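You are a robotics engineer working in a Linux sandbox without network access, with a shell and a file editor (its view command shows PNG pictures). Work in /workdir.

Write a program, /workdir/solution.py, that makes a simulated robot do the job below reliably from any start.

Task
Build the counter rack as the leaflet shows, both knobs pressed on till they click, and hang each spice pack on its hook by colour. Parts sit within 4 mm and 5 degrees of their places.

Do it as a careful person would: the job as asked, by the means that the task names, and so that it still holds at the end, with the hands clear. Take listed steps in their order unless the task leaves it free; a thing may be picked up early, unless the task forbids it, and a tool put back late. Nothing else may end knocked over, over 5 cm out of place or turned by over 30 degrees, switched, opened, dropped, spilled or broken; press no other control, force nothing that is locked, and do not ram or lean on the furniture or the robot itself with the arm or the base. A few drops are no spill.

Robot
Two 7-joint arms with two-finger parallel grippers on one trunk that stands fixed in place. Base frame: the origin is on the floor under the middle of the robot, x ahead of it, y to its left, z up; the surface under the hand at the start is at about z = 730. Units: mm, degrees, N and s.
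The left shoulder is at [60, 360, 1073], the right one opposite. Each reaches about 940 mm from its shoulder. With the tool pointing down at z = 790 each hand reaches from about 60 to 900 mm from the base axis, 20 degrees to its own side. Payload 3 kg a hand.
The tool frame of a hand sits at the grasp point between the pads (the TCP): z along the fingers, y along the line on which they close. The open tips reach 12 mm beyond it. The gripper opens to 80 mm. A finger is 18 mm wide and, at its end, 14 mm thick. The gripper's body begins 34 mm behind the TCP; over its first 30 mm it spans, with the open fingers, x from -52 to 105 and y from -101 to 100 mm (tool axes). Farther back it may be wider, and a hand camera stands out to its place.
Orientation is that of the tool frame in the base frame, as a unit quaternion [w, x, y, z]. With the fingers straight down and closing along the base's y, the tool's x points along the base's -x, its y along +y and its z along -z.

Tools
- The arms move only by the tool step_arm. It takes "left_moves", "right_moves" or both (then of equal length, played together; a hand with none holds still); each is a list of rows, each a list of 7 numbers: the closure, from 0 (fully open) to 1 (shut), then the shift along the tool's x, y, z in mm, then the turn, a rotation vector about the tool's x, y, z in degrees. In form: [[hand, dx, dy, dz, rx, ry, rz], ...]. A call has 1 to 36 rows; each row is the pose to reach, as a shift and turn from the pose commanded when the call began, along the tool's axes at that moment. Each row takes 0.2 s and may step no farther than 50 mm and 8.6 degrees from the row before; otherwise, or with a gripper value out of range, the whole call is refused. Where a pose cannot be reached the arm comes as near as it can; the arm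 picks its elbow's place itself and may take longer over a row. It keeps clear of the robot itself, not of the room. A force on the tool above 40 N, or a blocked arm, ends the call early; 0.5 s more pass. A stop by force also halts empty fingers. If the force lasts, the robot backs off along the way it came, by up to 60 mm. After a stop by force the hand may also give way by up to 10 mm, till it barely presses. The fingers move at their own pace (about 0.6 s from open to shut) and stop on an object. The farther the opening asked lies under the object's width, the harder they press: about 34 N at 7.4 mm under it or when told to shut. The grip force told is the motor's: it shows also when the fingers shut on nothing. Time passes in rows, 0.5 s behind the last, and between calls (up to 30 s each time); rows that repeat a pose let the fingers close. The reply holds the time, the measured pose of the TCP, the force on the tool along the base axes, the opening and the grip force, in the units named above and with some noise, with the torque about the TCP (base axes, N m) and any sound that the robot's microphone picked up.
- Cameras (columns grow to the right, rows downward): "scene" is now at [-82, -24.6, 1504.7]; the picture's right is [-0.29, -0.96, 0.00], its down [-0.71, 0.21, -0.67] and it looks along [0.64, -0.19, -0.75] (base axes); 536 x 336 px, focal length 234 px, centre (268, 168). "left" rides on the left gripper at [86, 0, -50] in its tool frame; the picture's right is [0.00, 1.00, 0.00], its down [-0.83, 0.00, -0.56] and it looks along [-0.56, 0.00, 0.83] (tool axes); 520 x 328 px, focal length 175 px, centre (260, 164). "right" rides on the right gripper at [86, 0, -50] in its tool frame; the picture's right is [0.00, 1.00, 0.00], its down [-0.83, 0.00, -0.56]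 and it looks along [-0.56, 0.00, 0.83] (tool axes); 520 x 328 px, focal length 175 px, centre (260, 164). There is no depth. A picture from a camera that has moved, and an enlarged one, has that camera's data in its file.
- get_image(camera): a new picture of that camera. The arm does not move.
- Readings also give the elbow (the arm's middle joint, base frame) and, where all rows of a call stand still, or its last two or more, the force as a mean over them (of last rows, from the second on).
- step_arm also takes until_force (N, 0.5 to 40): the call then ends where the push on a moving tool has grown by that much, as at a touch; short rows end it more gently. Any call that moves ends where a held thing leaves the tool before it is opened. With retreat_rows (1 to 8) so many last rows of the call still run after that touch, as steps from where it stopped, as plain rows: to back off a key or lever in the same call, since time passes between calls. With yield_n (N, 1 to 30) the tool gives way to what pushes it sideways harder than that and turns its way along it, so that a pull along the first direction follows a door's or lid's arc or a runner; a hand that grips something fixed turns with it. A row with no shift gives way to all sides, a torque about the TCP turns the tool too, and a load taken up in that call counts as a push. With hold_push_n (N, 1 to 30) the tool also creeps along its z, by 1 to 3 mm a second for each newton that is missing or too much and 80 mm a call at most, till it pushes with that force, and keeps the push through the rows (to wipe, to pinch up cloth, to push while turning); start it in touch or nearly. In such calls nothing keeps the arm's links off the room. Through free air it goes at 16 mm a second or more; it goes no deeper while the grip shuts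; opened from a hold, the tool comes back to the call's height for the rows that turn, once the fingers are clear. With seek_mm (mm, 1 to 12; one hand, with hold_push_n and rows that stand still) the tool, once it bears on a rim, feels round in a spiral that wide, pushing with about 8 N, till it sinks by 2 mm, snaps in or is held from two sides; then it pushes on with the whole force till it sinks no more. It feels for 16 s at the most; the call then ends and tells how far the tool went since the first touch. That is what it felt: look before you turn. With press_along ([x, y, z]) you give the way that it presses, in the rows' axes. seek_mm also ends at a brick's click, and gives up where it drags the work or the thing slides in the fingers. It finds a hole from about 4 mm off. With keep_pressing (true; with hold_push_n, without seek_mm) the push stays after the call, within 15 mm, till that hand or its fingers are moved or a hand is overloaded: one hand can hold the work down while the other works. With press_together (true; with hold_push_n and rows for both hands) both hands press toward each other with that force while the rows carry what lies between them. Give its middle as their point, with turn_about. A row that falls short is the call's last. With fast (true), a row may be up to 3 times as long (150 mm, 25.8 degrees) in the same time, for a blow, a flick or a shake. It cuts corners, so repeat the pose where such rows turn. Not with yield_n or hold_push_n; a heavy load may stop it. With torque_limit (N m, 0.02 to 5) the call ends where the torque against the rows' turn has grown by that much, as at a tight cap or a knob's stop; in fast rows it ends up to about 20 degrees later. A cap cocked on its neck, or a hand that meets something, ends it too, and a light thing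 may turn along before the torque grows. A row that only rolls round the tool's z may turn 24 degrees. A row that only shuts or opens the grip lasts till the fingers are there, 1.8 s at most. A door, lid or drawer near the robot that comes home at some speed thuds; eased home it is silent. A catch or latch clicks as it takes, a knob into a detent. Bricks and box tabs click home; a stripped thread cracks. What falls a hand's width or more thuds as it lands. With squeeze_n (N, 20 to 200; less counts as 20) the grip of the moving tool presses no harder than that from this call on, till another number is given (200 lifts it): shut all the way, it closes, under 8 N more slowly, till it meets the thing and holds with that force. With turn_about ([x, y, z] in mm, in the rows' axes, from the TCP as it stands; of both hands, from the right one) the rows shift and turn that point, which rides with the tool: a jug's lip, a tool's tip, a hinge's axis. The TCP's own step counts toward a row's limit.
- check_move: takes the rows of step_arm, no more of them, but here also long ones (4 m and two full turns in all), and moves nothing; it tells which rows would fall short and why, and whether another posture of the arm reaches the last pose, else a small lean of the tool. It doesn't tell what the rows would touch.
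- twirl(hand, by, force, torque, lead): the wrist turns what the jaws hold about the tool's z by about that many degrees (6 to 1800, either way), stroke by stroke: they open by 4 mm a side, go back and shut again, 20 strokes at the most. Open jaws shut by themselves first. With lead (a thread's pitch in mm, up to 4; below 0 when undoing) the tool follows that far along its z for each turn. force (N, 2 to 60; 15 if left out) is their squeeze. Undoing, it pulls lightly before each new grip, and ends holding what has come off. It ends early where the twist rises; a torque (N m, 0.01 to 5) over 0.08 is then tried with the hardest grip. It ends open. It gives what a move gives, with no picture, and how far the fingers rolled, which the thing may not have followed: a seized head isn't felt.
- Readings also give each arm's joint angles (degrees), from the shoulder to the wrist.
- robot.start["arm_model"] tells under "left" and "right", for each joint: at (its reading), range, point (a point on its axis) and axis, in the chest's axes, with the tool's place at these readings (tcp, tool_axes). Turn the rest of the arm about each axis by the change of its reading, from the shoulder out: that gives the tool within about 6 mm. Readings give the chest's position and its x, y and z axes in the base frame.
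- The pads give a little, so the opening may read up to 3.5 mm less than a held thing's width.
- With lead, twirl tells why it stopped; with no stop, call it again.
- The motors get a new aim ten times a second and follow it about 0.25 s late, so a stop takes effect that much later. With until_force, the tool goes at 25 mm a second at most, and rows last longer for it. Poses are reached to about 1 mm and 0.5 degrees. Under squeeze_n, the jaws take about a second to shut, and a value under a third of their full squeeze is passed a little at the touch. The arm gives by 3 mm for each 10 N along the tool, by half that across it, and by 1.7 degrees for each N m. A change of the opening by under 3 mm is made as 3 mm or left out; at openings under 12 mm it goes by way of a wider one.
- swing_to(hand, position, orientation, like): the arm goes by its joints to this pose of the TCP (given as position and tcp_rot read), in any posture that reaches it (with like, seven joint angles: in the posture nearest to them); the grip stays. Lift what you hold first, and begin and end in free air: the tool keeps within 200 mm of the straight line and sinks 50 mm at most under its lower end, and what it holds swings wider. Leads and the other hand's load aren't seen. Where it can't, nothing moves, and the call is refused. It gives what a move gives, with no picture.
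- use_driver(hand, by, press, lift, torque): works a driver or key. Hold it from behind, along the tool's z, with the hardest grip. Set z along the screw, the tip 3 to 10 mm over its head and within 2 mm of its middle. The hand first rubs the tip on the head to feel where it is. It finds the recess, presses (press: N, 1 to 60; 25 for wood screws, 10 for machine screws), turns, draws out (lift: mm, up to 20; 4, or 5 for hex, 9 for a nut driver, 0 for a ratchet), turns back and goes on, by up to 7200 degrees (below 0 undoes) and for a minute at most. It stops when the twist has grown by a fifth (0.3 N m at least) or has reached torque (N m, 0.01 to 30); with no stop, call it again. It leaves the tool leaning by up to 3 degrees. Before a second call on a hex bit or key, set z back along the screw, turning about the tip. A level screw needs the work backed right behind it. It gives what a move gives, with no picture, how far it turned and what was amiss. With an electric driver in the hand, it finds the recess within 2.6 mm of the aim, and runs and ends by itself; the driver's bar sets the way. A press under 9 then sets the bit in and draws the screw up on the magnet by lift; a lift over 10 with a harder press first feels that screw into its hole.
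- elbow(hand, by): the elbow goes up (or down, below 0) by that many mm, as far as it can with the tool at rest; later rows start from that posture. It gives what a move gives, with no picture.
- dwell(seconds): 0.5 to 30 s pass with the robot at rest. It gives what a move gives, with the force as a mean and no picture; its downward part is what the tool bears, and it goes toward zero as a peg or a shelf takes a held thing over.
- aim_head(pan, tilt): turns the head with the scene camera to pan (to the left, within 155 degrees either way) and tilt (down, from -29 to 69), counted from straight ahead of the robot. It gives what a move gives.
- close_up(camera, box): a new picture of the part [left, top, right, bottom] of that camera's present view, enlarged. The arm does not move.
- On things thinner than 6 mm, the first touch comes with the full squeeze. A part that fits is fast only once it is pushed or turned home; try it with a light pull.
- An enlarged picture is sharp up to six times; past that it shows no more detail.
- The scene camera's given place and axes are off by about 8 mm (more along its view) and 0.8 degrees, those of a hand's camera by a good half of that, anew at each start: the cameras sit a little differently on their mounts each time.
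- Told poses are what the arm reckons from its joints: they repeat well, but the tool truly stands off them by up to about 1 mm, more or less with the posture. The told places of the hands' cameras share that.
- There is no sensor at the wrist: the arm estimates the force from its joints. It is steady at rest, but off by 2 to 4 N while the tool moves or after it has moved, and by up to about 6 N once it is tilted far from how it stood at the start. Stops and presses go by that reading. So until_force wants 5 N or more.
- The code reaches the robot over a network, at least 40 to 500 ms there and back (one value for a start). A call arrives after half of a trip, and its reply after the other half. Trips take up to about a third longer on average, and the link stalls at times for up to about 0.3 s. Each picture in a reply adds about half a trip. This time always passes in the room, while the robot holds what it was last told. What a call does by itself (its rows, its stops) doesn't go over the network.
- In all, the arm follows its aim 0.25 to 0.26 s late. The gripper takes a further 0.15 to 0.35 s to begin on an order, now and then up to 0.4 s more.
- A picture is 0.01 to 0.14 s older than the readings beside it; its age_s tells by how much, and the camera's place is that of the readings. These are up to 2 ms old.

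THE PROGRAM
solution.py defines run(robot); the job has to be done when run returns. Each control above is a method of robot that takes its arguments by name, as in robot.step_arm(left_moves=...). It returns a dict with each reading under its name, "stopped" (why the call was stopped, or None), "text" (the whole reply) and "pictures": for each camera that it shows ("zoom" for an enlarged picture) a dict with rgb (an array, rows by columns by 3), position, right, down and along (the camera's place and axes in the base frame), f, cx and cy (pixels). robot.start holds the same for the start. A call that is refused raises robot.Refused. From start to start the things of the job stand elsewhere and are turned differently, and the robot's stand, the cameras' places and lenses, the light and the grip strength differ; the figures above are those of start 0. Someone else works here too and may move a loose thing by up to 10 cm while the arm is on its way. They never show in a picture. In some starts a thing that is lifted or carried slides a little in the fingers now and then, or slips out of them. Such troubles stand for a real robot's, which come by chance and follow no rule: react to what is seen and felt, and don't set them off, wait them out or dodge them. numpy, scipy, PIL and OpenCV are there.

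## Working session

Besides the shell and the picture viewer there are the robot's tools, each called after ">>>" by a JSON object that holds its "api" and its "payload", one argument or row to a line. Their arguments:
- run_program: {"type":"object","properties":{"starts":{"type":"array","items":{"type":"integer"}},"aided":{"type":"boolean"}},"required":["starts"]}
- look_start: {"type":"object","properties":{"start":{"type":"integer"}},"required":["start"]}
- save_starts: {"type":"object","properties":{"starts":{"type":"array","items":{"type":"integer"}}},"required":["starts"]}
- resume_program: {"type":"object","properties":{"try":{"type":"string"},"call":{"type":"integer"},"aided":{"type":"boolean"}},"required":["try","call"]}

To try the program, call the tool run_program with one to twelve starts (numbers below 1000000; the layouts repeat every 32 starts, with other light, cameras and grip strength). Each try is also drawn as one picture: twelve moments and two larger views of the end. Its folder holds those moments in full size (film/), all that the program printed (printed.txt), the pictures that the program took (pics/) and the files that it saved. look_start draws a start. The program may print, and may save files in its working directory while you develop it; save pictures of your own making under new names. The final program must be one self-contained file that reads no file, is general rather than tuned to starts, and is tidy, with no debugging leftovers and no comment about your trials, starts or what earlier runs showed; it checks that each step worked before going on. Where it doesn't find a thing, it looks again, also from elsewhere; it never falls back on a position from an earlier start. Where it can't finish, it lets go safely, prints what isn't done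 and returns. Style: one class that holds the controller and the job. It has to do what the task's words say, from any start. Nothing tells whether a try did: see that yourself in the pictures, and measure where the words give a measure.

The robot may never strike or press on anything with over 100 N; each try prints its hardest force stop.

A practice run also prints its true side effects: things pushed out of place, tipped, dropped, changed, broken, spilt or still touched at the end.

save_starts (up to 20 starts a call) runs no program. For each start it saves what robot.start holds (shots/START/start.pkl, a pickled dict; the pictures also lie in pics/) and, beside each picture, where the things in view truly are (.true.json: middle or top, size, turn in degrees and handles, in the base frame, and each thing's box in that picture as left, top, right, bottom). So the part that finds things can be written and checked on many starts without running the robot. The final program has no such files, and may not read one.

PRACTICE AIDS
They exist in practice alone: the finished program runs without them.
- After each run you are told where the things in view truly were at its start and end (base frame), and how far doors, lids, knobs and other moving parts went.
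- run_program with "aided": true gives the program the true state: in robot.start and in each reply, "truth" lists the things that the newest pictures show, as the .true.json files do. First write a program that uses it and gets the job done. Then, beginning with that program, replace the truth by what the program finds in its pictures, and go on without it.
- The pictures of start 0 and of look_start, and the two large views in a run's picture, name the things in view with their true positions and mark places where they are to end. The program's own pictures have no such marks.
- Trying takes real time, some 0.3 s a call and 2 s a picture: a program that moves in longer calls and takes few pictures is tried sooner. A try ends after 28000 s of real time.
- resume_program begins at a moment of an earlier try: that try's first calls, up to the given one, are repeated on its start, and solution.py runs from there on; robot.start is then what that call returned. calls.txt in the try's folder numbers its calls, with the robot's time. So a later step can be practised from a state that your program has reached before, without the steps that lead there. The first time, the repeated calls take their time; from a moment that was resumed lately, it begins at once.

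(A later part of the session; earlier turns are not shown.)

```bash
cd /workdir && sed -n 1,360p src/g_job.py
```

```text
# ---------------------------------------------------------------- the robot at work

class RackBuilder:
    """The controller and the job. A step that goes wrong raises RuntimeError and is begun again."""

    def __init__(self, robot):
        self.robot, self.reply = robot, robot.start
        self.dice = np.random.default_rng(1)
        self.arms = {hand: arm_from(robot.start, hand) for hand in ('right', 'left')}
        self.mounts = {hand: inverse(arm.tool) @ camera_in(robot.start['pictures'][hand])
                       for hand, arm in self.arms.items()}
        self.tints = {}
        self.hand = self.main = 'right'
        self.opening = 80
        self.held = self.grip = None
        self.clicked = self.sign_ready = self.upright = self.in_doubt = False
        self.foot = body(FOOT.shape, None)
        self.board = body(BOARD, shift(z=740))
        self.places = leaflet(self.foot)
        self.parts = [Bag(kind=place.kind, shape=place.kind.shape, pose=None, last=None, tries=0)
                      for place in self.places]

    # ------------------------------------------------------------ what is where

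    def tool(self):
        return tool_in(self.reply, self.hand)

    def width(self):
        return self.reply[self.hand + '_grip_width']

    def floor(self):
        return self.board.pose[2, 3]

    def known(self, *without):
        """The bodies whose poses are known, but for the given ones and the one in the hand."""
        if self.foot.pose is None:
            return []
        return [thing for thing in (self.board, self.foot, *self.parts)
                if thing.pose is not None and not among(thing, (self.held, *without))]

    def space(self, *without):
        """What the hand and its load have to keep off."""
        points = np.vstack([apply(self.board.pose, OFF_LIMITS)]
                           + [apply(thing.pose, thing.shape.cloud) for thing in self.known(*without)])
        return Bag(points=points, tree=cKDTree(points), floor=self.floor())

    def zone(self, middle, radius):
        return Bag(middle=np.array(middle, float), radius=radius, floor=self.floor(),
                   behind=inverse(self.board.pose @ shift(x=150))[0])

    def lose(self, part):
        part.last, part.pose = middle_of(part), None

    def open_places(self):
        return [place for place in self.places if place.part is None]

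    def seat(self, place, base=None, offset=0):
        """The pose of a part in its place, or by an offset short of it, with the place's base at the given pose."""
        base = place.bases[0].part.pose if base is None else base
        return pose(apply(base, place.seat + offset), self.foot.pose) @ shift(z=-place.kind.bearing)

    # ------------------------------------------------------------ moving

    def order(self, control, **arguments):
        """Makes one call, takes its readings and notices when the held part is gone."""
        self.reply = getattr(self.robot, control)(**arguments)
        self.clicked |= any(sound in self.reply['text'].partition('heard')[2] for sound in ('snap', 'click'))
        if self.held is not None:
            self.held.pose = self.tool() @ inverse(self.grip.tool)
            if self.width() < 0.8 or 'left the tool' in self.reply['text']:
                self.lose(self.held)
                self.held = None
                raise RuntimeError('the part slipped out of the fingers')

    def play(self, poses, **options):
        """Runs the tool through the poses; False where a force stopped it."""
        start = self.tool()
        for first in range(0, len(poses), 21):
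            steps = [inverse(start) @ goal for goal in poses[first:first + 21]]
            rows = np.array([[1 - self.opening / 80, *step[:3, 3], *turn_of(step)] for step in steps])
            self.order('step_arm', **{self.hand + '_moves': rows.tolist()}, **options)
            if self.reply['stopped']:
                return False
            start = start @ steps[-1]
        return True

    def slide(self, goal, pace=40, **options):
        return self.play(line(self.tool(), goal, pace) or [goal], **options)

    def settle(self, goal, within):
        """Goes straight to the goal and takes out what friction in the joints leaves of the way."""
        for _ in range(4):
            distance, twist = gap(self.tool(), goal)
            if distance < within and twist < 0.35:
                break
            if not self.slide(goal, 15, until_force=15):
                raise RuntimeError('the hand met something')
        if max(gap(self.tool(), goal)) > 3:
            raise RuntimeError('the arm fell short')

    def fingers(self, opening):
        self.opening = opening
        self.play([self.tool()])

    def travel(self, goal):
        """Goes up, across and down to the goal, no higher than the hand and its load need."""
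        arm, start, space = self.arms[self.hand], self.tool(), self.space()
        joints = posture(arm, goal)
        if joints is None:
            raise RuntimeError('a pose is out of reach')
        pace, opening = (45, self.opening) if self.held is None else (32, self.grip.width)

        def clearance(tool):
            gaps = [room(tool, opening, space.points, space.floor)]
            if self.held is not None:
                load = apply(tool @ inverse(self.grip.tool), self.held.shape.cloud[::3])
                gaps += [load[:, 2].min() - space.floor, space.tree.query(load, distance_upper_bound=20)[0].min() - 7]
            return min(gaps)

        up, over = Bag(tool=start, joints=self.reply[self.hand + '_joint angles']), Bag(tool=goal, joints=joints)
        ways, unseen = [], any(part.pose is None for part in self.parts)
        least = max(space.floor + (220 if unseen else 40), min(start[2, 3], goal[2, 3]))
        for height in np.arange(least, max(least + 1, space.floor + 420), 20):
            for end in (up, over):
                higher = shift(z=max(0, height - end.tool[2, 3])) @ end.tool
                reached = solve(arm, higher, end.joints)
                if reached is not None:
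                    end.tool, end.joints = higher, reached
            across = sweep(arm, up.joints, over.joints, pace)
            ways.append((min(clearance(tool) for tool in [up.tool, *across]),
                         line(start, up.tool, pace / 2) + across + line(over.tool, goal, 25)))
            if ways[-1][0] > 11:
                break
        clear, way = max(ways, key=lambda way: way[0])
        if clear < 0:
            raise RuntimeError('there is no free way for the hand')
        if not self.play(way):
            self.in_doubt = True
            raise RuntimeError('the hand met something')
        if max(gap(self.tool(), goal)) > 15:
            raise RuntimeError('the arm fell short')
        drifted = np.array(self.reply[self.hand + '_joint angles'])
        if np.abs(drifted - joints).max() > (30 if self.held is None else 75):
            if min(clearance(tool) for tool in sweep(arm, drifted, joints, 20)) > 12:
                with suppress(self.robot.Refused):
                    self.swing(goal)

    def swing(self, goal):
        """Goes to the goal by the joints, which also brings the arm back into its usual posture."""
        x, y, z, w = Rotation.from_matrix(goal[:3, :3]).as_quat().tolist()
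        self.order('swing_to', hand=self.hand, position=goal[:3, 3].tolist(), orientation=[w, x, y, z],
                   like=posture(self.arms[self.hand], goal).tolist())

    def rise(self, height):
        self.slide(shift(z=max(0, self.floor() + height - self.tool()[2, 3])) @ self.tool(), 30)

    def drawn_in(self, outward):
        """A tool pose high up and close to the arm's base, so many degrees round to its own side."""
        x, y, _ = self.arms[self.hand].points[0]
        return shift(x, y, self.floor() + 330) @ spin(z=outward * np.sign(y)) @ shift(x=410) @ DOWN

    def park(self):
        """Takes the hand out to its own side, out of the other's way and of the head's view."""
        if self.foot.pose is None:
            self.rise(310)
            self.swing(self.drawn_in(55))
        elif gap(self.tool(), self.drawn_in(55))[0] > 100:
            for outward in (55,) if self.hand == self.main else (-40, 55):
                self.travel(self.drawn_in(outward))

    def use(self, hand):
        if hand != self.hand:
            self.fingers(80)
            self.park()
            self.hand = hand
            if hand != self.main:
                self.travel(self.drawn_in(-40))
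        if hand not in self.tints:
            self.adopt(hand, self.look(self.zone(middle_of(self.foot), 170), 4, head=False))

    # ------------------------------------------------------------ looking

    def cover(self, camera):
        """The bodies of the robot that may hide things from this camera."""
        boxes = [box(*corners.T) for corners in hand_boxes(self.width())]
        if camera != 'scene':
            return [screen(boxes[:8], self.tool())]
        joints = [chain(arm, self.reply[hand + '_joint angles'])[1] for hand, arm in self.arms.items()]
        links = [rounded(points[ends], 85) for points in joints for ends in ([1, 3], [3, 5])]
        links += [rounded(points[1] - [0 * UP, 330 * UP], 85) for points in joints]
        return [screen(boxes, self.tool()), screen(links, np.eye(4))]

    def head_sees(self, points, share):
        return hidden(points, self.mounts['scene'][:3, 3], hulls_of(self.cover('scene'))).mean() < 1 - share

    def shoot(self, camera, points, most=6):
        """A view from this camera, enlarged as far as still shows the points."""
        if camera == 'scene':
            where = self.mounts[camera], self.cover(camera), (1.2, 0.03)
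        else:
            where = self.tool() @ self.mounts[camera], self.cover(camera), (0.7, 0.06)
        whole = view_of(self.robot.start['pictures'][camera], *where)
        pixels = project(whole, points)[0].clip(0, whole.size)
        half = whole.size / 2 / np.clip((whole.size / (np.ptp(pixels, axis=0) + 1)).min(), 1, most)
        middle = np.clip((pixels.min(0) + pixels.max(0)) / 2, half, whole.size - half)
        reply = self.robot.close_up(camera=camera, box=np.r_[middle - half, middle + half].round(2).tolist())
        view = view_of(reply['pictures']['zoom'], *where)
        view.camera, view.paints = camera, paints_in(view, self.tints.get(camera, USUAL_TINT))
        return view

    def look(self, zone, count=3, head=True):
        """So many views of a zone, from sides as unlike as may be; one is the head's if the arm lets it see."""
        arm, hulls, space, views = self.arms[self.hand], hulls_of(self.known()), self.space(), []
        rim = np.vstack([ring(zone.radius, 0), ring(zone.radius * 0.7, min(zone.radius, 120))]) + zone.middle
        rim = np.vstack([rim, zone.middle - UP * min(zone.radius, zone.middle[2] - zone.floor)])
        height = max(165, zone.floor + 350 - zone.middle[2])
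        stations = [station(self.mounts[self.hand], zone.middle, yaw + self.dice.uniform(0, 30), pitch, height)
                    for yaw, pitch in product(range(0, 360, 30), (8, -6, -20))]
        stations = [Bag(tool=tool, joints=posture(arm, tool, 10), eye=(tool @ self.mounts[self.hand])[:3, 3])
                    for tool in stations if room(tool, 80, space.points, space.floor) > 15]
        stations = [stand for stand in stations if stand.joints is not None]

        def merit(stand):
            way = unit(stand.eye - zone.middle)
            apart = min([42] + [angle(way, unit(view.pose[:3, 3] - zone.middle)) for view in views])
            blocked = hidden(zone.middle + zone.radius * way + ring(12, 0), stand.eye, hulls).mean()
            journey = np.abs(stand.joints - self.reply[self.hand + '_joint angles']).max()
            return apart - 0.3 * angle(way, UP) - 60 * blocked - 0.05 * journey

        while stations and len(views) < count:
            if head and self.head_sees((rim + zone.middle) / 2, 0.8):
                views.append(self.shoot('scene', rim))
                head = False
            else:
                stations.sort(key=merit)
                self.travel(stations.pop().tool)
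                views.append(self.shoot(self.hand, rim))
        return views

    def find_foot(self):
        """Finds the foot roughly with the head, which looks round if need be."""
        picture = self.robot.start['pictures']['scene']
        for pan in (0, -35, 35, -15, 15, None):
            self.mounts['scene'] = camera_in(picture)
            view = self.shoot('scene', box((200, 900), (-700, 700), [self.floor()]), most=1)
            for spot in red_patches(view, self.floor()):
                close, level = self.shoot('scene', ring(230, 0) + spot), np.array([1, 1, 0.1, 0, 0, 1])
                probes = [colour_probe(FOOT.shape, close, [])]
                places = pose(spot) @ nudges(self.dice.uniform(-90, 90, (8000, 6)) * level)
                place = winnow(FOOT, places, lambda tried, reach: misfit(tried, probes, 2 * reach), self.dice, level)[0]
                found = body(FOOT.shape, place)
                if fit([close], [found], [freedom([found], (20, 20, 20, 0.5, 0.5, 5))]) > 0.6:
                    eye, way = close.pose[:3, 3], found.pose[:3, 3] - close.pose[:3, 3]
                    place = pose(eye + way * (self.floor() - eye[2]) / way[2], spin(z=bearing(found.pose[:3, 0])))
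                    self.foot.pose = self.board.pose = place
                    return
            if pan is not None:
                self.order('aim_head', pan=pan, tilt=48)
                picture = self.robot.get_image(camera='scene')['pictures']['scene']
        raise RuntimeError('the foot is not to be seen')

    def measure_foot(self):
        """Measures the foot from all round and by a touch, and with it where the hand's camera really sits."""
        arm, space, views = self.arms[self.hand], self.space(), []
        side = -np.sign(arm.points[0, 1])
        for yaw, pitch, y in ((0, 0, -230), (-85, 15, -120), (-65, -14, 120), (0, 32, 120), (0, 0, 230),
                              (90, 28, 120), (150, 25, 0), (80, -14, -150)):
            spot = apply(self.foot.pose, (0, side * y, 20))
            tool = station(self.mounts[self.hand], spot, bearing(spot - arm.points[0]) + side * yaw, pitch, 310)
            if posture(arm, tool, 7) is not None and room(tool, 80, space.points, space.floor) > 20:
                self.travel(tool)
                views.append(self.shoot(self.hand, apply(self.foot.pose, block(190, 400, 0, 50))))
        align([self.foot], self.foot.pose, (12, 12, 4, 0.01, 0.01, 1.5), views, [], self.dice, coarse=4)
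        self.calibrate(self.hand, views, [self.foot], freedom([self.foot], (20, 20, 20, 0.02, 0.02, 3)))
        self.board.pose = self.foot.pose
        self.foot.pose = shift(z=self.feel_foot()) @ self.foot.pose
        self.calibrate(self.hand, views, [self.foot], freedom([self.foot], (5, 5, 0.1, 0.02, 0.02, 1)))
        self.board.pose = self.foot.pose

    def feel_foot(self):
        """Touches the foot lightly; gives how much higher it is than it looked."""
        touching = self.foot.pose @ shift(z=16 + 12) @ DOWN
        self.opening = 30
        self.travel(shift(z=14) @ touching)
        missed = self.slide(shift(z=-16) @ touching, 1, until_force=7)
        higher = self.tool()[2, 3] - touching[2, 3]
        self.rise(100)
        return 0 if missed or abs(higher) > 11 else higher

    def calibrate(self, camera, views, things, *freedoms):
        """Corrects a camera's mount, and its views, so that the things appear where they are."""
        mount = freedom(views, (6, 0.6))
        if fit(views, things, [mount, *freedoms], self.known(self.board, *things), (12, 12, 8, 8, 5, 4, 3, 2)) < 0.65:
            raise RuntimeError(f'the {camera} camera does not show the foot where it should be')
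        self.remount(camera, views, mount.moved)
        self.tints[camera] = np.median([board_tint(view, self.foot.pose) for view in views], axis=0)

    def remount(self, camera, views, change):
        self.mounts[camera] = self.mounts[camera] @ change
        for view in views:
            view.pose = view.pose @ change

    def adopt(self, camera, views):
        """Calibrates a further camera on the foot and the board, once these are known."""
        ghost, eye = body(FOOT.shape, self.foot.pose), views[0].pose
        align([ghost], eye, (4, 4, 10, 0.7, 0.7, 0.7), views[:1], self.known(self.foot), self.dice, coarse=4)
        self.remount(camera, views, inverse(eye) @ self.foot.pose @ inverse(ghost.pose) @ eye)
        self.calibrate(camera, views, [self.foot, self.board])

    def survey(self, zones, wanted):
        """Looks zones over: forgets the loose parts that have left their places in them and finds missing ones.

        A faint find of the wanted kind gets a closer look.
        """
        looks = [(zone, self.look(zone)) for zone in zones]
        for (zone, views), part in product(looks, self.loose_parts()):
            if views and part.pose is not None and length((middle_of(part) - zone.middle)[:2]) < zone.radius - 30:
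                ghost = body(part.shape, part.pose)
                if fit(views, [ghost], [loose(ghost, (1, 1))], self.known(part), reaches=(3, 2)) < 0.4:
                    self.lose(part)
        absent = []
        for part in sorted(self.parts, key=lambda part: -len(part.shape.cloud)):
            if part.pose is None and not among(part.kind, absent):
                found = self.best_find(part, looks)
                if found.score > CLEAR:
                    part.pose, part.last = found.pose, None
                elif not (found.score > FAINT and part.kind is wanted and self.locate(part, found.pose)):
                    absent.append(part.kind)

    def best_find(self, part, looks, *hints):
        """Searches the views of zones for a part; the hints, its holders and its open seat are tried first."""
        kind = part.kind
        hints = [*hints, *(self.board.pose @ shift(*holder) for holder in kind.holders),
                 *(self.seat(place) for place in self.open_places()[:1] if place.kind is kind)]
        finds = [search(kind, views, self.known(part), zone, self.dice, hints) for zone, views in looks if views]
        return max(finds, key=lambda found: found.score, default=Bag(score=-1))

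    def loose_parts(self):
        return [part for part in self.parts if not among(part, [place.part for place in self.places])]

    def at_hand(self, kind):
        return [part for part in self.loose_parts() if part.kind is kind and part.pose is not None]

    def seek(self, kind):
        """The loose parts of a kind. Lost parts are sought where they were last, then all over the board."""
        def around(x, y, radius):
            return self.zone(apply(self.board.pose, (x, y, 20)), radius)

        for part in self.parts:
            if part.pose is None and part.last is not None:
                x, y, _ = apply(inverse(self.board.pose), part.last)
                self.survey([around(x, y, 130 + part.shape.radius / 2)], part.kind)
                part.last = None
        if not self.at_hand(kind):
            self.survey([around(-45, y, 230) for y in (-270, 0, 290)], kind)
        for y, x in product((200, 400, 0, -200, -400), (-160, 50)):
            if not self.at_hand(kind):
                self.survey([around(x, y, 160)], kind)
        return self.at_hand(kind)
```

```bash
cd /workdir && sed -n 360,700p src/g_job.py
```

```text
    def locate(self, part, hint):
        """Takes a close look from three sides at where a part should be; True if it is there."""
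        zone = self.zone(apply(hint, part.shape.middle), part.shape.radius + 25)
        found = self.best_find(part, [(zone, self.look(zone))], hint)
        if found.score > LIKELY:
            part.pose, part.last = found.pose, None
        return found.score > LIKELY

    def measure(self, part, place=None, views=None):
        """Fits a part, and what carries the place, to the views, or as the hand and the head see them now.

        Gives the share of the part's outline that was found, and the pose of the place's base.
        """
        bases = [base.part for base in place.bases] if place else []
        mouth = apply(bases[0].pose, place.seat) if place else middle_of(part)
        if not views:
            points = np.vstack([apply(part.pose, part.shape.marks), mouth])
            views = [self.shoot(self.hand, rounded(points, 12), 2.6)]
            views[0].doubt = 0.01, 0.01
            if self.head_sees(points, 0.2):
                views.append(self.shoot('scene', rounded(points, 45)))

        def fitted(start, frame, doubt):
            others = self.known(part, *bases)
            return refit(body(part.shape, start), frame, doubt, bases, pose(mouth), views, others, self.dice)

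        if part is self.held:
            best = self.fit_in_hand(fitted, np.array([3, 0.7, 3, 0.6, 6, 0.6]) * len(views) / 2)
        else:
            doubt = 1.5, 1.5, 1.5 if place else 0.15, *[min(2.5, 100 / part.shape.radius)] * 3
            best = fitted(part.pose, pose(middle_of(part)), doubt)
        part.pose = best.pose
        return best.share, best.base

    def fit_in_hand(self, fitted, doubt):
        """The best fit of the held part: as it was gripped, as it was last seen, or slid down from there."""
        part, tool = self.held, self.tool()
        caught_anew = abs(self.width() - self.grip.width) > 3
        slides = np.outer((18, 24, 30, 36) if caught_anew else (0, 7, 14), tool[:3, 1] * tool[2, 1] - UP)
        starts = [tool @ inverse(self.grip.first)] + [pose(slide) @ part.pose for slide in slides]

        def merit(found):
            inside = inverse(tool) @ found.pose
            moved = 2 * max(gap(inverse(inside), self.grip.first)) + max(gap(inverse(inside), self.grip.tool))
            return found.share - moved / 900 + pinched(part.shape, inside, self.width())

        best = max((fitted(start, tool @ shift(z=4), doubt) for start in starts), key=merit)
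        if caught_anew:
            self.grip.first, self.grip.width = inverse(best.pose) @ tool, self.width()
        return best

    def offset(self, place, views=None):
        """How far the place's part is from where it belongs, in shares of what is allowed; infinite if it is gone."""
        part, middle = place.part, pose(place.kind.shape.middle)
        before = part.pose
        share, base = self.measure(part, place, views)
        if share < 0.45:
            part.pose = before
            return np.inf
        part.pose = self.seat(place) @ inverse(self.seat(place, base)) @ part.pose
        error = inverse(nearest(part.kind, self.seat(place), part.pose) @ middle) @ part.pose @ middle
        sagging = (0.7, 1, 0.4) if part.kind.bearing else 1
        return max(length(error[:3, 3] * sagging) / 4, length(turn_of(error)) / 5)

    # ------------------------------------------------------------ handling a part

    def plan(self, part, seat=None):
        """The cheapest way to take a part into a seat or, with no seat, to lay it down for a better grip."""
        space = self.space(part)
        if seat is None:
            endings = restings(part.kind, space, self.board.pose, self.arms, self.main)
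        else:
            endings = seatings(part, seat, self.mounts)
        space = Bag(points=space.points, floor=min(space.floor, lowest(part.shape, part.pose) + 1))
        return handling(part, self.arms, self.main, space, endings)

    def take(self, plan):
        """Checks from just above that the part is still there, and grips it."""
        if plan.cost == np.inf:
            raise RuntimeError('the hand cannot get at the part')
        part, tool = plan.part, plan.take.tool
        on_part, back = inverse(part.pose) @ tool, shift(z=-standoff(part.kind, plan.grip.tool))
        self.use(plan.hand)
        self.opening = plan.take.opening
        self.travel(tool @ back)
        if self.measure(part)[0] < 0.5:
            self.lose(part)
            raise RuntimeError('the part is no longer where it was seen')
        tool = part.pose @ on_part
        self.settle(tool @ back, 1.2)
        self.slide(tool, 5, until_force=8)
        if gap(self.tool(), tool)[0] > 4:
            raise RuntimeError('the fingers met something on the way to the part')
        self.fingers(0)
        if not max(0.8, plan.grip.width - 4) < self.width() < plan.grip.width + 1.5:
            self.fingers(plan.take.opening)
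            raise RuntimeError('the fingers did not close on the part as planned')
        self.held, self.grip = part, Bag(tool=plan.grip.tool, first=plan.grip.tool, width=self.width())

    def release(self, opening):
        part, self.held = self.held, None
        self.fingers(opening)
        self.slide(self.tool() @ shift(z=-standoff(part.kind, self.grip.tool)), 12)

    def lay_down(self, give):
        self.travel(shift(z=25) @ give.tool)
        self.slide(give.tool, 3, until_force=6)
        self.release(give.opening)

    def aim(self, place):
        """Measures how the held part sits in the fingers and where its place is; gives the tool's way in, if any."""
        part = self.held
        share, base = self.measure(part, place)
        if share < 0.45:
            return []
        self.grip.tool = inverse(part.pose) @ self.tool()
        return [nearest(part.kind, self.seat(place, base, offset), part.pose) @ self.grip.tool
                for offset in part.kind.way_in]

    def line_up(self, place, aside):
        """Brings the held part to the start of its way in, shifted aside, and gives that way."""
        way = []
        for _ in range(4):
            way = [aside @ step for step in self.aim(place)]
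            close = way and max(gap(self.tool(), way[0])) < 3 + length(aside[:3, 3])
            self.settle(way[0] if way else shift(-8, 0, 8) @ self.tool(), place.kind.play)
            if close:
                break
        if not way:
            raise RuntimeError('the part is not seen clearly in the fingers')
        return way

    def insert(self, place):
        """Brings the held part into its place. Where it catches, it is aimed anew and tried a little aside."""
        kind, heading = place.kind, spin(z=lean_and_yaw(self.tool())[1])
        for count, (x, y) in enumerate([(0, 0), (0, 0), (1, 0), (-1, 0), (0, 0.8), (0, -0.8), (2, 0), (-2, 0)]):
            way = self.line_up(place, pose(apply(heading, (x, y, 0)) * (0.7 + kind.play)))
            if self.press(kind, way[-1], kind.push * min(1 + count / 10, 1.25)) if kind.push else self.thread(way):
                return
            self.slide(way[0], 5)
        raise RuntimeError('the part does not go into its place')

    def press(self, kind, home, force):
        """Lowers the held part till it bears; True if it is then home, and has clicked where it has to."""
        self.clicked = False
        self.slide(shift(z=-3 - 0.35 * force) @ home, 2 if kind.way_in[0, 2] > 30 else 1.2, until_force=force)
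        return self.clicked if kind is KNOB else self.tool()[2, 3] - home[2, 3] < 4

    def thread(self, way):
        """Leads the held pack over the tip of its hook and along it."""
        return self.play([step for a, b in zip(way, way[1:]) for step in line(a, b, 3)], until_force=6)

    def recover(self):
        """After a mishap: lays down what is still in the hand, or draws the empty hand back."""
        if self.held is None:
            self.slide(self.tool() @ shift(z=-30), 10)
            return
        kind, space = self.held.kind, self.space()
        gives = restings(kind, space, self.board.pose, self.arms, self.main)(self.hand, self.grip)
        give = best_end(self.arms[self.hand], kind, self.grip, gives, space)
        if give.cost < np.inf:
            self.lay_down(give)
        else:
            self.slide(shift(z=space.floor - lowest(kind.shape, self.held.pose)) @ self.tool(), 4, until_force=6)
            self.release(min(self.grip.width + 10, 80))

    # ------------------------------------------------------------ the job

    def prepare(self):
        """Finds the rack and calibrates the cameras on it."""
        for self.hand in self.arms:
            self.park()
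        self.find_foot()
        self.main = min(self.arms, key=lambda hand: length(self.arms[hand].points[0] - middle_of(self.foot)))
        self.hand = self.main
        self.measure_foot()
        self.park()
        stretches = [apply(self.foot.pose, block(200, 380, 0, 50, y=y)) for y in (0, 220, -220)]
        self.adopt('scene', [self.shoot('scene', stretch) for stretch in stretches])

    def choose(self, kind, goal):
        """Picks a loose part of the kind, best an upright one near its goal, and takes a close look at it."""
        self.use(self.main)
        parts = self.seek(kind)
        if not parts:
            raise RuntimeError('the part is not to be found')
        part = min(parts, key=lambda part: gap(part.pose, goal)[0] + 2 * angle(part.pose[:3, 2], UP) + 100 * part.tries)
        part.tries += 1
        if not self.locate(part, part.pose):
            self.lose(part)
            raise RuntimeError('the part is not where it was seen')
        return part

    def draw_out_sign(self):
        """Slides the sign along its holder: right behind the finished rack the hand would have no room for it."""
        part = self.choose(SIGN, self.foot.pose)
        x, y, _ = apply(inverse(self.board.pose), part.pose[:3, 3])
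        if abs(x - SIGN_HOLDER) < 8 and y > SIGN_DRAWN_OUT + 15:
            move = pose(self.board.pose[:3, 1] * (SIGN_DRAWN_OUT - y))
            plan = self.plan(part, move @ part.pose)
            self.take(plan)
            start, lift = self.tool(), shift(z=2.5)
            arrived = self.play([lift @ start, *line(lift @ start, lift @ move @ start, 5), move @ start], until_force=9)
            self.release(plan.take.opening)
            if not arrived:
                raise RuntimeError('the sign caught on something')
        self.sign_ready = True

    def cramped_knobs(self):
        """The knobs so near the arm's base that the hand, to take them, has to lean to where the rack will stand."""
        return [part for part in self.at_hand(KNOB)
                if part.tries < 3 and length((middle_of(part) - self.arms[self.main].points[0])[:2]) < 290]

    def draw_out_knob(self):
        plan = self.plan(self.choose(KNOB, self.cramped_knobs()[0].pose))
        self.take(plan)
        self.lay_down(plan.give)

    def fill_place(self):
        """One go at the next place: fetches a part for it and puts it in, or lays it down for a better grip."""
        place = self.open_places()[0]
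        kind, seat = place.kind, self.seat(place)
        part, eyelet = self.choose(kind, seat), kind.bearing * UP
        hangs = kind.bearing and (np.abs(apply(inverse(seat) @ part.pose, eyelet) - eyelet) < (30, 8, 8)).all()
        plan = self.plan(part, seat)
        if plan.cost > DETOUR and not hangs:
            detour = self.plan(part)
            if detour.cost + DETOUR / 2 < plan.cost:
                self.take(detour)
                self.lay_down(detour.give)
                return
        self.take(plan)
        self.in_doubt, self.upright = True, False
        if hangs:
            self.thread([self.tool(), *self.aim(place)[-2:]])
        else:
            hover = self.seat(place, offset=kind.way_in[0] + 20 * unit(kind.way_in[0]))
            self.travel(hover @ inverse(seat) @ plan.give.tool)
            self.insert(place)
        self.release(plan.give.opening)
        place.part = part
        if self.offset(place) > 0.75:
            self.inspect(place, min(0.85 + 0.1 * (part.tries - 1), 1.2))
        self.in_doubt = not self.open_places()

    def straighten(self):
        """Eases both posts upright by their knobs: the weight of the packs has drawn them forward in their sockets."""
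        self.use(self.main)
        self.opening = 0
        for side in SIDES:
            pushing = self.foot.pose @ shift(23, 140 * side, 192) @ spin(y=-10) @ DOWN @ shift(9, 0, -12)
            clear = pose(-16 * self.foot.pose[:3, 0]) @ pushing
            self.travel(clear)
            self.slide(pushing, 1.5, until_force=8)
            self.slide(clear, 1.5)
        self.upright = True

    def inspect(self, place, allowed):
        """Looks at a placed part from several sides, and frees the place if the part is not right in it."""
        part = place.part
        offset = self.offset(place, self.look(self.zone(middle_of(part), part.shape.radius + 30), 4))
        if offset > allowed:
            place.part = None
            if offset == np.inf:
                self.lose(part)
            raise RuntimeError(f'the {place.name} does not sit right')

    def review(self):
        """Looks the whole rack over: follows it if it has been pushed, and inspects the parts that look amiss."""
        self.use(self.main)
        self.park()
        views = self.look(self.zone(apply(self.foot.pose, 110 * UP), 180), 4)
        filled = [place for place in self.places if place.part is not None]
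        ghost, level = body(FOOT.shape, self.foot.pose), (4, 4, 0.01, 0.01, 0.01, 1.5)
        align([ghost], ghost.pose, level, views, self.known(self.foot), self.dice, coarse=2)
        seen = fit(views, [ghost], [freedom([ghost], level)], self.known(self.foot))
        if seen > CLEAR and (np.array(gap(ghost.pose, self.foot.pose)) > (1.5, 0.5)).any():
            move = ghost.pose @ inverse(self.foot.pose)
            for thing in [self.foot] + [place.part for place in filled]:
                thing.pose = move @ thing.pose
        carriers = [base for place in filled for base in place.bases]
        for place in filled:
            before = place.part.pose
            amiss = not among(place, carriers) and self.offset(place, views) > 1.2
            place.part.pose = before
            if amiss:
                self.inspect(place, 1.2)
        self.in_doubt = False

    def next_step(self):
        if 'scene' not in self.tints:
            return self.prepare
        if not self.sign_ready:
            return self.draw_out_sign
        if self.places[0].part is None and self.cramped_knobs():
            return self.draw_out_knob
        if not (self.upright or self.open_places()):
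            return self.straighten
        if self.in_doubt:
            return self.review
        return self.fill_place if self.open_places() else None

    def build(self):
        """Takes step after step till the job is done or one step has failed too often."""
        tries, mishap = Counter(), None
        for step in iter(self.next_step, None):
            stage = step, len(self.open_places())
            tries[stage] += 1
            if tries[stage] > 12:
                break
            try:
                if mishap:
                    self.recover()
                step()
                mishap = None
            except (RuntimeError, self.robot.Refused) as error:
                mishap = error
        with suppress(RuntimeError, self.robot.Refused):
            if mishap:
                self.recover()
            self.park()
        if self.next_step():
            undone = ', '.join(place.name for place in self.open_places()) or 'the last check'
            print(f'Not done: {undone} ({mishap or "no good grip was found"}).')
        else:
            print('The rack is built and the packs hang on it.')


def run(robot):
    RackBuilder(robot).build()
```

```bash
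cd /workdir && cat src/c_edges.py src/d_search.py
```

```text
# ---------------------------------------------------------------- fitting models to edges

def among(item, items):
    return any(item is other for other in items)


def body(model, place):
    return Bag(shape=model, pose=place)


def screen(pieces, place):
    """A body that only hides things."""
    return body(Bag(solids=[solid('white', points) for points in pieces]), place)


def middle_of(thing):
    return apply(thing.pose, thing.shape.middle)


def camera_in(picture):
    u, _, v = np.linalg.svd(np.c_[picture['right'], picture['down'], picture['along']])
    return pose(picture['position'], u @ v)


def hulls_of(bodies):
    """The convex pieces of these bodies as planes in the base frame."""
    return [Bag(planes=s.planes @ inverse(b.pose), middle=apply(b.pose, s.middle), radius=s.radius)
            for b in bodies for s in b.shape.solids]


def view_of(picture, place, cover, doubt=(0.5, 0.05)):
    """A picture with its camera's pose, the doubt about that, and the robot's bodies that may hide things in it."""
    image = cv2.GaussianBlur(np.float32(picture['rgb']), (0, 0), 0.9)
    return Bag(image=image, pose=place, f=picture['f'], centre=np.array([picture['cx'], picture['cy']]) - 0.5,
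               size=np.array(image.shape[1::-1]), cover=cover, doubt=doubt, edges=None)


def project(view, points):
    """Pixels and depths of points given in the base frame."""
    seen = (points - view.pose[:3, 3]) @ view.pose[:3, :3]
    return seen[..., :2] / np.maximum(seen[..., 2:], 1) * view.f + view.centre, seen[..., 2]


def rays(view, pixels):
    return np.c_[(pixels - view.centre) / view.f, np.ones(len(pixels))] @ view.pose[:3, :3].T


def hidden(points, eye, hulls):
    """Which of the points have one of the hulls between them and the eye."""
    covered = np.zeros(len(points), bool)
    if not hulls:
        return covered
    middles = np.array([h.middle for h in hulls]) - eye
    along = unit(points - eye) @ middles.T
    near = length(middles) ** 2 - along ** 2 < np.array([h.radius for h in hulls]) ** 2
    for k in np.flatnonzero(near.any(0)):
        normals, levels = hulls[k].planes[:, :3], hulls[k].planes[:, 3] + 0.15
        outside = points[near[:, k]] @ normals.T + levels
        slope = normals @ eye + levels - outside
        crossing = -outside / np.where(np.abs(slope) < 1e-9, 1e-9, slope)
        enters = np.where(slope <= -1e-9, crossing, 0).max(1, initial=0)
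        covered[near[:, k]] |= enters < np.where(slope > -1e-9, crossing, 1).min(1, initial=1)
    return covered


def outline(thing, view, hulls=(), spacing=5):
    """Points along the edges of a body that the view should show, with their pixels and normals."""
    model, eye = thing.shape, view.pose[:3, 3]
    local_eye = apply(inverse(thing.pose), eye)
    facing = model.faces @ np.r_[local_eye, 1] / length(local_eye - model.edges[:, :1])
    rim = (facing[:, 0] > 0) != (facing[:, 1] > 0)
    shown = rim | model.sharp & (facing.min(1) > 0.15)
    ends, rim = apply(thing.pose, model.edges[shown]), rim[shown]
    lengths = length(ends[:, 1] - ends[:, 0])
    run = np.r_[0, lengths.cumsum()]
    step = max(spacing * length(local_eye - model.middle) / view.f, run[-1] / 400)
    marks = np.arange(step / 2, run[-1], min(step, run[-1] / 40))
    k = np.searchsorted(run, marks) - 1
    ways = (ends[k, 1] - ends[k, 0]) / lengths[k, None]
    points = ends[k, 0] + ways * (marks - run[k])[:, None]
    pixels, depths = project(view, points)
    normals = unit(project(view, points + 0.1 * ways)[0] - pixels)[:, ::-1] * [-1, 1]
    good = (depths > 15) & (pixels > 4).all(1) & (pixels < view.size - 5).all(1)
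    good[good] = ~hidden(points[good], eye, [*hulls, *hulls_of([thing, *view.cover])])
    return Bag(points=apply(inverse(thing.pose), points[good]), pixels=pixels[good], normals=normals[good],
               trust=np.where(rim[k][good], 1, 0.4), share=good.mean())


def snap(view, pixels, normals, reach):
    """How far along its normal each pixel lies from the likeliest edge, and how clear that edge is."""
    steps = np.arange(-reach - 2, reach + 3)
    line = pixels[:, None] + steps[:, None] * normals[:, None]
    aside = 1.5 * normals[:, None, ::-1] * [-1, 1]
    left, middle, right = (cv2.remap(view.image, np.float32(line + k * aside), None, cv2.INTER_LINEAR,
                                     borderMode=cv2.BORDER_REPLICATE) for k in (-1, 0, 1))
    profile = (left + middle + right) / 3
    rise = length(profile[:, 2:] - profile[:, :-2])
    before, at, after = rise[:, :-2], rise[:, 1:-1], rise[:, 2:]
    peak = (at >= before) & (at > after) & (at > length(right - left)[:, 2:-2])
    clear = peak * (at / np.sqrt(profile.mean(2)[:, 2:-2] + 10) - 0.45).clip(0)
    best = np.arange(len(pixels)), (clear ** 0.4 * np.exp(-(steps[2:-2] / reach) ** 2)).argmax(1)
    fine = 0.5 * (before - after)[best] / np.minimum((before - 2 * at + after)[best], -1e-6)
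    return steps[2:-2][best[1]] + fine.clip(-1, 1), clear[best].clip(0, 1.2) / 1.2


def freedom(items, doubt, frame=None):
    """Lets bodies or views move together: by `doubt` (mm, degrees), in the given frame or each in its own."""
    return Bag(items=items, doubt=np.repeat(doubt, 6 // len(doubt)), frame=frame, moved=np.eye(4))


def loose(thing, doubt):
    return freedom([thing], doubt, thing.pose @ pose(thing.shape.middle))


def fit(views, things, freedoms, others=(), reaches=(8, 5, 4, 3, 2)):
    """Moves what the freedoms allow till the things' outlines lie on edges; gives the first thing's support."""
    told = [view.pose for view in views]
    freedoms = freedoms + [freedom([view], view.doubt) for view in views]
    stiffness = np.concatenate([free.doubt for free in freedoms]) ** -2.0
    total = np.zeros(len(stiffness))
    for count, reach in enumerate(reaches):
        if count % 2 == 0:
            hulls = hulls_of([*others, *things] if len(things) > 1 else others)
            lines = [(view, thing, outline(thing, view, hulls)) for view, thing in product(views, things)]
        rows = [equations(*line, freedoms, reach) for line in lines if len(line[2].points)]
        if not rows:
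            break
        J, offsets, weights = (np.concatenate(column) for column in zip(*rows))
        step = np.zeros(len(total))
        for scale in (1, 0.5, 0.3):
            weighted = J.T * weights / (1 + ((offsets - J @ step) / (0.4 + scale * reach)) ** 2) ** 2
            step = np.linalg.solve(weighted @ J + np.diag(stiffness), weighted @ offsets - stiffness * total)
        total += step
        for free, six in zip(freedoms, step.reshape(-1, 6)):
            free.moved = free.moved @ nudge(six)
            for item in free.items:
                frame = item.pose if free.frame is None else free.frame
                item.pose = frame @ nudge(six) @ np.linalg.solve(frame, item.pose)
    share = support(things[0], views, [*others, *things[1:]])
    for view, place in zip(views, told):
        view.pose = place
    return share


def equations(view, thing, line, freedoms, reach):
    """How each outline point moves across its edge with each freedom, how far it has to go, and its weight."""
    points = apply(thing.pose, line.points)
    pixels, depths = project(view, points)
    offsets, clear = snap(view, pixels, line.normals, reach)
    scale = view.f / depths.clip(15)
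    pull = np.c_[line.normals, -((pixels - view.centre) * line.normals).sum(1) / view.f]
    pull = pull @ view.pose[:3, :3].T * scale[:, None]
    J = np.zeros((len(points), len(freedoms), 6))
    for (k, free), (item, sign) in product(enumerate(freedoms), ((thing, 1), (view, -1))):
        if among(item, free.items):
            frame = item.pose if free.frame is None else free.frame
            lever = np.radians(np.cross(points - frame[:3, 3], pull))
            J[:, k] += sign * np.c_[pull @ frame[:3, :3], lever @ frame[:3, :3]]
    return J.reshape(len(points), -1), offsets, clear * line.trust / (1 + (0.25 * scale) ** 2)


def direction(dx, dy):
    return np.round(np.arctan2(dy, dx) * 12 / np.pi).astype(int) % 12


def distances(masks):
    """For each mask, how many pixels away it is, with a border that stands for all outside the picture."""
    maps = [cv2.distanceTransform(np.uint8(~mask), cv2.DIST_L2, 3) for mask in masks]
    return np.pad(np.minimum(maps, 255).round().astype(np.uint8), ((0, 0), (1, 1), (1, 1)), constant_values=255)


def edge_maps(view):
    """The distance to the nearest edge, for each of twelve directions."""
    if view.edges is None:
        gain = 25 / np.sqrt(view.image.mean(2, keepdims=True) + 10)
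        dx, dy = (cv2.Sobel(view.image, cv2.CV_32F, *order) * gain for order in ((1, 0), (0, 1)))
        edge = cv2.Canny(np.int16(dx), np.int16(dy), 45, 85, L2gradient=True) > 0
        twice = np.arctan2(2 * (dx * dy).sum(2), (dx ** 2 - dy ** 2).sum(2))
        way = direction(np.cos(twice / 2), np.sin(twice / 2))
        view.edges = distances([edge & ((way - k + 1) % 12 < 3) for k in range(12)])
    return view.edges


def support(thing, views, others=()):
    """The share of a body's outline that lies on edges in the views."""
    hulls, found, expected = hulls_of(others), 0, 0.03 * len(views)
    for view in views:
        line = outline(thing, view, hulls, spacing=3)
        if len(line.points):
            column, row = line.pixels.round().astype(int).T + 1
            allowed = 1 + 0.3 * view.f / project(view, apply(thing.pose, line.points))[1]
            hits = edge_maps(view)[direction(*line.normals.T), row, column] <= allowed
            found += line.share * np.average(hits, weights=line.trust)
            expected += line.share
    return found / expected


# ---------------------------------------------------------------- searching by colour

FAINT, LIKELY, CLEAR, SURE = 0.3, 0.4, 0.5, 0.72
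USUAL_TINT = 0.12, -0.26


def hues(view):
    """Redness and blueness of each pixel, whatever its brightness."""
    red, green, blue = np.log(view.image + 6).transpose(2, 0, 1)
    return red - green, blue - green


def board_tint(view, rack):
    """The hues of the bare board, which stand for the camera's colour cast."""
    pixels = project(view, apply(rack, box(range(-220, 130, 8), range(-440, 440, 8), [0])))[0].astype(int)
    column, row = pixels[((pixels >= 0) & (pixels < view.size)).all(1)].T
    redness, blueness = (hue[row, column] for hue in hues(view))
    return np.median(redness[redness < 0.35]), np.median(blueness[redness < 0.35])


def paints_in(view, tint):
    """For each paint of the kit, the pixels that may show it."""
    red, blue = (hue - cast for hue, cast in zip(hues(view), tint))
    plain = (np.abs(red + 0.01) < 0.08) & (np.abs(blue) < 0.11)
    weight, value = np.float32(plain) + 1e-3, view.image.max(2) + 6
    light = value * cv2.blur(weight, (81, 81)) / cv2.blur(value * weight, (81, 81))
    grey = (np.abs(red + 0.125) < 0.08) & (np.abs(blue - 0.22) < 0.115)
    return dict(red=(red + 0.5 * blue > 0.3) & (red > 0.28),
                green=(red < -0.17) & (blue < 0.06),
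                yellow=(blue < -0.4) & (red < 0.14),
                blue=(red < -0.23) & (blue > 0.3),
                wood=(np.abs(red - 0.15) < 0.11) & (np.abs(blue + 0.27) < 0.15),
                white=grey & (light > 0.72),
                black=grey & (light < 0.72) | (light < 0.5),
                cream=plain | grey,
                film=(~plain | (light < 0.65)) & (red > -0.2))


def red_patches(view, height):
    """The middles of the large red patches that would lie within reach at this height, the largest first."""
    _, _, sizes, pixels = cv2.connectedComponentsWithStats(cv2.erode(np.uint8(view.paints['red']), np.ones((5, 5))))
    eye, ways = view.pose[:3, 3], rays(view, pixels)
    spots = eye + ways * ((height - eye[2]) / np.minimum(ways[:, 2], -0.01))[:, None]
    return [spots[k] for k in np.argsort(-sizes[:, 4]) if k and sizes[k, 4] > 40 and length(spots[k, :2]) < 1100][:5]


def shadow(view, solids, place):
    """The pixels that these convex pieces cover."""
    mask = np.zeros(view.image.shape[:2], np.uint8)
    for piece in solids:
        pixels, depths = project(view, apply(place, piece.corners))
        if depths.min() > 5:
            cv2.fillConvexPoly(mask, cv2.convexHull(np.int32(pixels.clip(-9999, 9999).round())), 1)
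    return cv2.dilate(mask, np.ones((5, 5))) > 0


def colour_probe(model, view, known):
    """What `misfit` needs to match a model's marks with the paint that the known bodies don't account for."""
    paints, layers = np.unique(model.paints, return_inverse=True)
    blind = np.zeros(view.image.shape[:2], bool)
    for thing in view.cover:
        blind |= shadow(view, thing.shape.solids, thing.pose)
    masks = [view.paints[paint] & ~blind for paint in paints]
    for thing in known:
        blind |= shadow(view, thing.shape.solids, thing.pose)
        for paint, mask in zip(paints, masks):
            alike = [piece for piece in thing.shape.solids if paint == piece.paint or 'film' in (paint, piece.paint)]
            mask &= ~shadow(view, alike, thing.pose)
    return Bag(view=view, points=model.marks, layers=layers, masks=masks, maps=distances(masks),
               ceiling=np.pad(np.where(blind, 0.5, 1), 1, constant_values=0.5))


def crowding(model, probes, zone):
    """Gives the function that tells, for many poses, how much of the picture round them has the model's main paint."""
    def density(probe):
        span = int(5 * model.radius * probe.view.f / length(zone.middle - probe.view.pose[:3, 3])) + 1
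        return np.pad(cv2.blur(np.float32(probe.masks[probe.layers[0]]), (span, span)), 1)

    def crowded(places):
        middles, shares = (places @ np.r_[model.middle, 1])[:, :3], []
        for probe, share in zip(probes, densities):
            column, row = padded_pixels(probe.view, middles)
            shares.append(share[row, column])
        return np.mean(shares, axis=0)

    densities = [density(probe) for probe in probes]
    return crowded


def padded_pixels(view, points):
    """Columns and rows of points in a map with a border."""
    return (project(view, points)[0] + 1.5).clip(0, view.size + 1).astype(int).T


def edge_probe(thing, frame, view, hulls):
    """What `misfit` needs to match a body's present outline, fixed in the frame, with edges that run its way."""
    line = outline(thing, view, hulls, spacing=9)
    return Bag(view=view, points=apply(inverse(frame) @ thing.pose, line.points), layers=direction(*line.normals.T),
               maps=edge_maps(view), ceiling=np.pad(np.ones(view.image.shape[:2]), 1, constant_values=0.5))


def misfit(places, probes, reach):
    """For each of many poses, how far the probes' points lie from what they seek: 0 on it, 1 out of reach."""
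    costs = []
    for probe in probes:
        view = probe.view
        seen = np.float32(inverse(view.pose) @ places)[:, :3].reshape(-1, 4)
        seen = (seen[:, :3] @ np.float32(probe.points.T) + seen[:, 3:]).reshape(len(places), 3, -1)
        scale = seen[:, 2].clip(10) / view.f
        column, row = ((seen[:, k] / scale + view.centre[k] + 1.5).clip(0, view.size[k] + 1).astype(int)
                       for k in (0, 1))
        costs.append(np.minimum(probe.maps[probe.layers, row, column] * scale / reach, probe.ceiling[row, column]))
    return np.hstack(costs).mean(1)


def nudges(sixes):
    T = np.tile(np.eye(4), (len(sixes), 1, 1))
    T[:, :3, :3], T[:, :3, 3] = Rotation.from_rotvec(sixes[:, 3:], degrees=True).as_matrix(), sixes[:, :3]
    return T


def climb(places, cost, pivot, steps, trials, dice):
    """Improves each pose by random steps about a pivot given in its own frame; gives the poses and their costs."""
    for _ in range(4):
        sixes = dice.normal(size=(trials, 6)) * steps * (dice.random((trials, 6)) < 0.6)
        sixes[0] = 0
        tried = places[:, None] @ (pivot @ nudges(sixes) @ inverse(pivot))
        costs = cost(tried.reshape(-1, 4, 4)).reshape(len(places), trials)
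        places = tried[np.arange(len(places)), costs.argmin(1)]
    return places, costs.min(1)


def distinct(kind, places, costs, count):
    """The best of the poses, leaving out those that are much like a better one."""
    keys = np.c_[(places @ np.r_[kind.shape.middle, 1])[:, :3] / (6 + kind.shape.radius / 5),
                 places[:, :3, 2] * 2.5, places[:, :3, 0] * 2.5 * (kind.symmetry == 360)]
    left, chosen = np.argsort(costs), []
    while len(left) and len(chosen) < count:
        chosen.append(left[0])
        left = left[length(keys[left] - keys[left[0]]) > 1]
    return places[chosen]


def guesses(kind, probe, zone, dice, count=4000):
    """Random poses on the floor of the zone that put some mark of the part on a pixel of its main paint."""
    model, eye = kind.shape, probe.view.pose[:3, 3]
    mask = probe.masks[probe.layers[0]]
    row, column = np.nonzero(mask)
    ways = unit(rays(probe.view, np.c_[column, row]))
    odds = length(np.cross(ways, zone.middle - eye)) < zone.radius + model.radius
    if odds.sum() < 8:
        return np.zeros((0, 4, 4))
    odds = odds / (cv2.blur(np.float32(mask), (41, 41))[row, column] + 0.1)
    ways = dice.choice(ways, count, p=odds / odds.sum())
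    yaws = nudges(dice.uniform(-180, 180, (count, 6)) * [0, 0, 0, 0, 0, 1])
    leans = nudges(dice.normal(size=(count, 6)) * [0, 0, 0, 1, 1, 0] * dice.choice([0, 0, 10, 40], (count, 1)))
    places = yaws @ dice.choice(kind.lies, count) @ leans
    marks = places[:, :3, :3] @ model.marks.T
    mark = marks[np.arange(count), :, dice.integers(30, size=count)]
    height = zone.floor + dice.exponential(5, count) + mark[:, 2] - marks[:, 2].min(1)
    places[:, :3, 3] = eye + ways * ((height - eye[2]) / np.minimum(ways[:, 2], -0.01))[:, None] - mark
    return places


def strides(model, least):
    """The shifts and turns that move a model's points by about 1 mm, taking no lever as shorter than `least`."""
    spread = model.cloud.var(0)
    return np.r_[1, 1, 1, 57 / np.maximum(np.sqrt(spread.sum() - spread), least)]


def winnow(kind, places, cost, dice, free=1):
    """Narrows many rough poses down to a few good and unlike ones, changing them along the free axes."""
    model = kind.shape
    far = 6 + model.radius / 5
    costs = cost(places, far)
    for reach, count in ((far, 100), (far / 2, 50), (3, 25), (1.5, 15)):
        steps = reach / 2 * strides(model, 2 * reach) * free
        places, costs = climb(distinct(kind, places, costs, count), lambda tried: cost(tried, reach),
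                              pose(model.marks[:30].mean(0)), steps, 2000 // count, dice)
    return distinct(kind, places, costs, 5)


def spill(thing, probe):
    """How much of a body's main paint goes on beyond its outline, as it does round a false find."""
    pieces = [piece for piece in thing.shape.solids if piece.paint == thing.shape.paints[0]]
    halo = cv2.dilate(np.uint8(shadow(probe.view, pieces, thing.pose)), np.ones((11, 11))) > 0
    halo &= ~shadow(probe.view, thing.shape.solids, thing.pose)
    return probe.masks[probe.layers[0]][halo].sum() / (halo.sum() + 1)


def doubts(thing, probes, known):
    """What speaks against a find: wrong colours, more of its paint round it, too little seen, a place already taken."""
    marks, hulls = apply(thing.pose, thing.shape.marks), hulls_of(known)
    wrong, seen = [np.full(8, 0.5)], 0
    for probe in probes:
        view = probe.view
        column, row = padded_pixels(view, marks)
        off = (probe.maps[probe.layers, row, column] - 1.0) * project(view, marks)[1] / view.f - 0.5
        telling = not thing.shape.printed or abs(unit(apply(inverse(thing.pose), view.pose[:3, 3]))[0]) > 0.45
        wrong.append((off / 3).clip(0, 1)[(probe.ceiling[row, column] == 1) & telling | (np.abs(off) < 2)])
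        seen += outline(thing, view, hulls).share
    taken = np.any([(marks[:30] @ hull.planes[:, :3].T + hull.planes[:, 3]).max(1) < -0.5 for hull in hulls], axis=0)
    return (np.concatenate(wrong).mean() + 0.6 * np.mean([spill(thing, probe) for probe in probes])
            + 0.6 * max(0, 0.9 - seen) + 1.5 * max(0, taken.mean() - 0.12))


def search(kind, views, known, zone, dice, hints=()):
    """The body of this kind that best explains what the views show in the zone, with its `score`."""
    model = kind.shape
    probes = [colour_probe(model, view, known) for view in views]
    crowded = crowding(model, probes, zone)

    def astray(places):
        lowest = (places[:, 2, :3] @ model.marks.T).min(1) + places[:, 2, 3] - zone.floor
        middles = places @ np.r_[model.middle, 1]
        away = (length(middles[:, :2] - zone.middle[:2]) > zone.radius) | (middles @ zone.behind > 0)
        return away + (-lowest).clip(0) ** 2 / 2500 + (lowest - 18).clip(0, 40) / 500

    def cost(places, reach):
        return misfit(places, probes, reach) + astray(places) + 0.8 * crowded(places)

    def rated(place, roam):
        thing = body(model, place)
        if roam:
            align([thing], place @ pose(model.middle), 1.5 * strides(model, 6), views, known, dice)
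        thing.score = fit(views, [thing], [loose(thing, (3, 6))], known, reaches=(6, 4, 3, 2))
        thing.score -= astray(thing.pose[None])[0] + doubts(thing, probes, known)
        return thing

    def best_of(places, roam=False):
        found.extend(rated(place, roam) for place in places
                     if misfit(place[None], probes, 5)[0] + astray(place[None])[0] < 0.47 + 0.15 * model.printed)
        return max(found, key=lambda thing: thing.score)

    found = [Bag(score=-1)]
    best = best_of(hints)
    if best.score < SURE:
        places = np.concatenate([guesses(kind, probe, zone, dice) for probe in probes])
        best = best_of(winnow(kind, places, cost, dice) if len(places) else [])
    if best.score > 0:
        best = best_of([best.pose @ twin for twin in kind.twins])
        best = best_of([best.pose] * 2, roam=True)
    return best


def align(things, frame, doubt, views, others, dice, coarse=1):
    """Moves bodies together, within about three times `doubt` in the frame, to where most edges match them."""
    hulls = hulls_of([*others, *things])
    probes = [edge_probe(thing, frame, view, hulls) for thing, view in product(things, views)]
    probes = [probe for probe in probes if len(probe.points)]
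    if not probes:
        return
    doubt = np.repeat(doubt, 6 // len(doubt))

    def cost(places):
        moves = inverse(frame) @ places
        sixes = np.c_[moves[:, :3, 3], 57 * moves[:, [2, 0, 1], [1, 2, 0]]]
        return misfit(places, probes, reach * coarse) + 0.012 * length(sixes / doubt)

    places, reach = frame @ nudges(dice.normal(size=(2000, 6)) * doubt * np.linspace(0, 2, 2000)[:, None]), 3
    costs = cost(places)
    for reach, count in ((3, 40), (2, 15), (1.2, 5)):
        places, costs = climb(places[np.argsort(costs)[:count]], cost, np.eye(4), doubt * reach / 12, 400 // count, dice)
    for thing in things:
        thing.pose = places[costs.argmin()] @ np.linalg.solve(frame, thing.pose)


def refit(thing, frame, doubt, bases, mouth, views, others, dice):
    """Fits a body that may have moved by `doubt` in the frame, and the bases round the mouth of its place."""
    ghosts = [body(base.shape, base.pose) for base in bases]
    freedoms = [freedom([thing], doubt, frame)]
    if ghosts:
        freedoms.append(freedom(ghosts, (1.3, 0.15), mouth))
        align(ghosts, mouth, (1.5, 0.15), views, [*others, thing], dice)
        if ghosts[0].shape.radius < 100:
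            freedoms.append(loose(ghosts[0], (0.5, 50 / ghosts[0].shape.radius)))
    align([thing], frame, doubt, views, others + ghosts, dice)
    share = fit(views, [thing, *ghosts], freedoms, others, reaches=(5, 4, 3, 2))
    return Bag(share=share, pose=thing.pose, base=ghosts[0].pose if ghosts else None)
```

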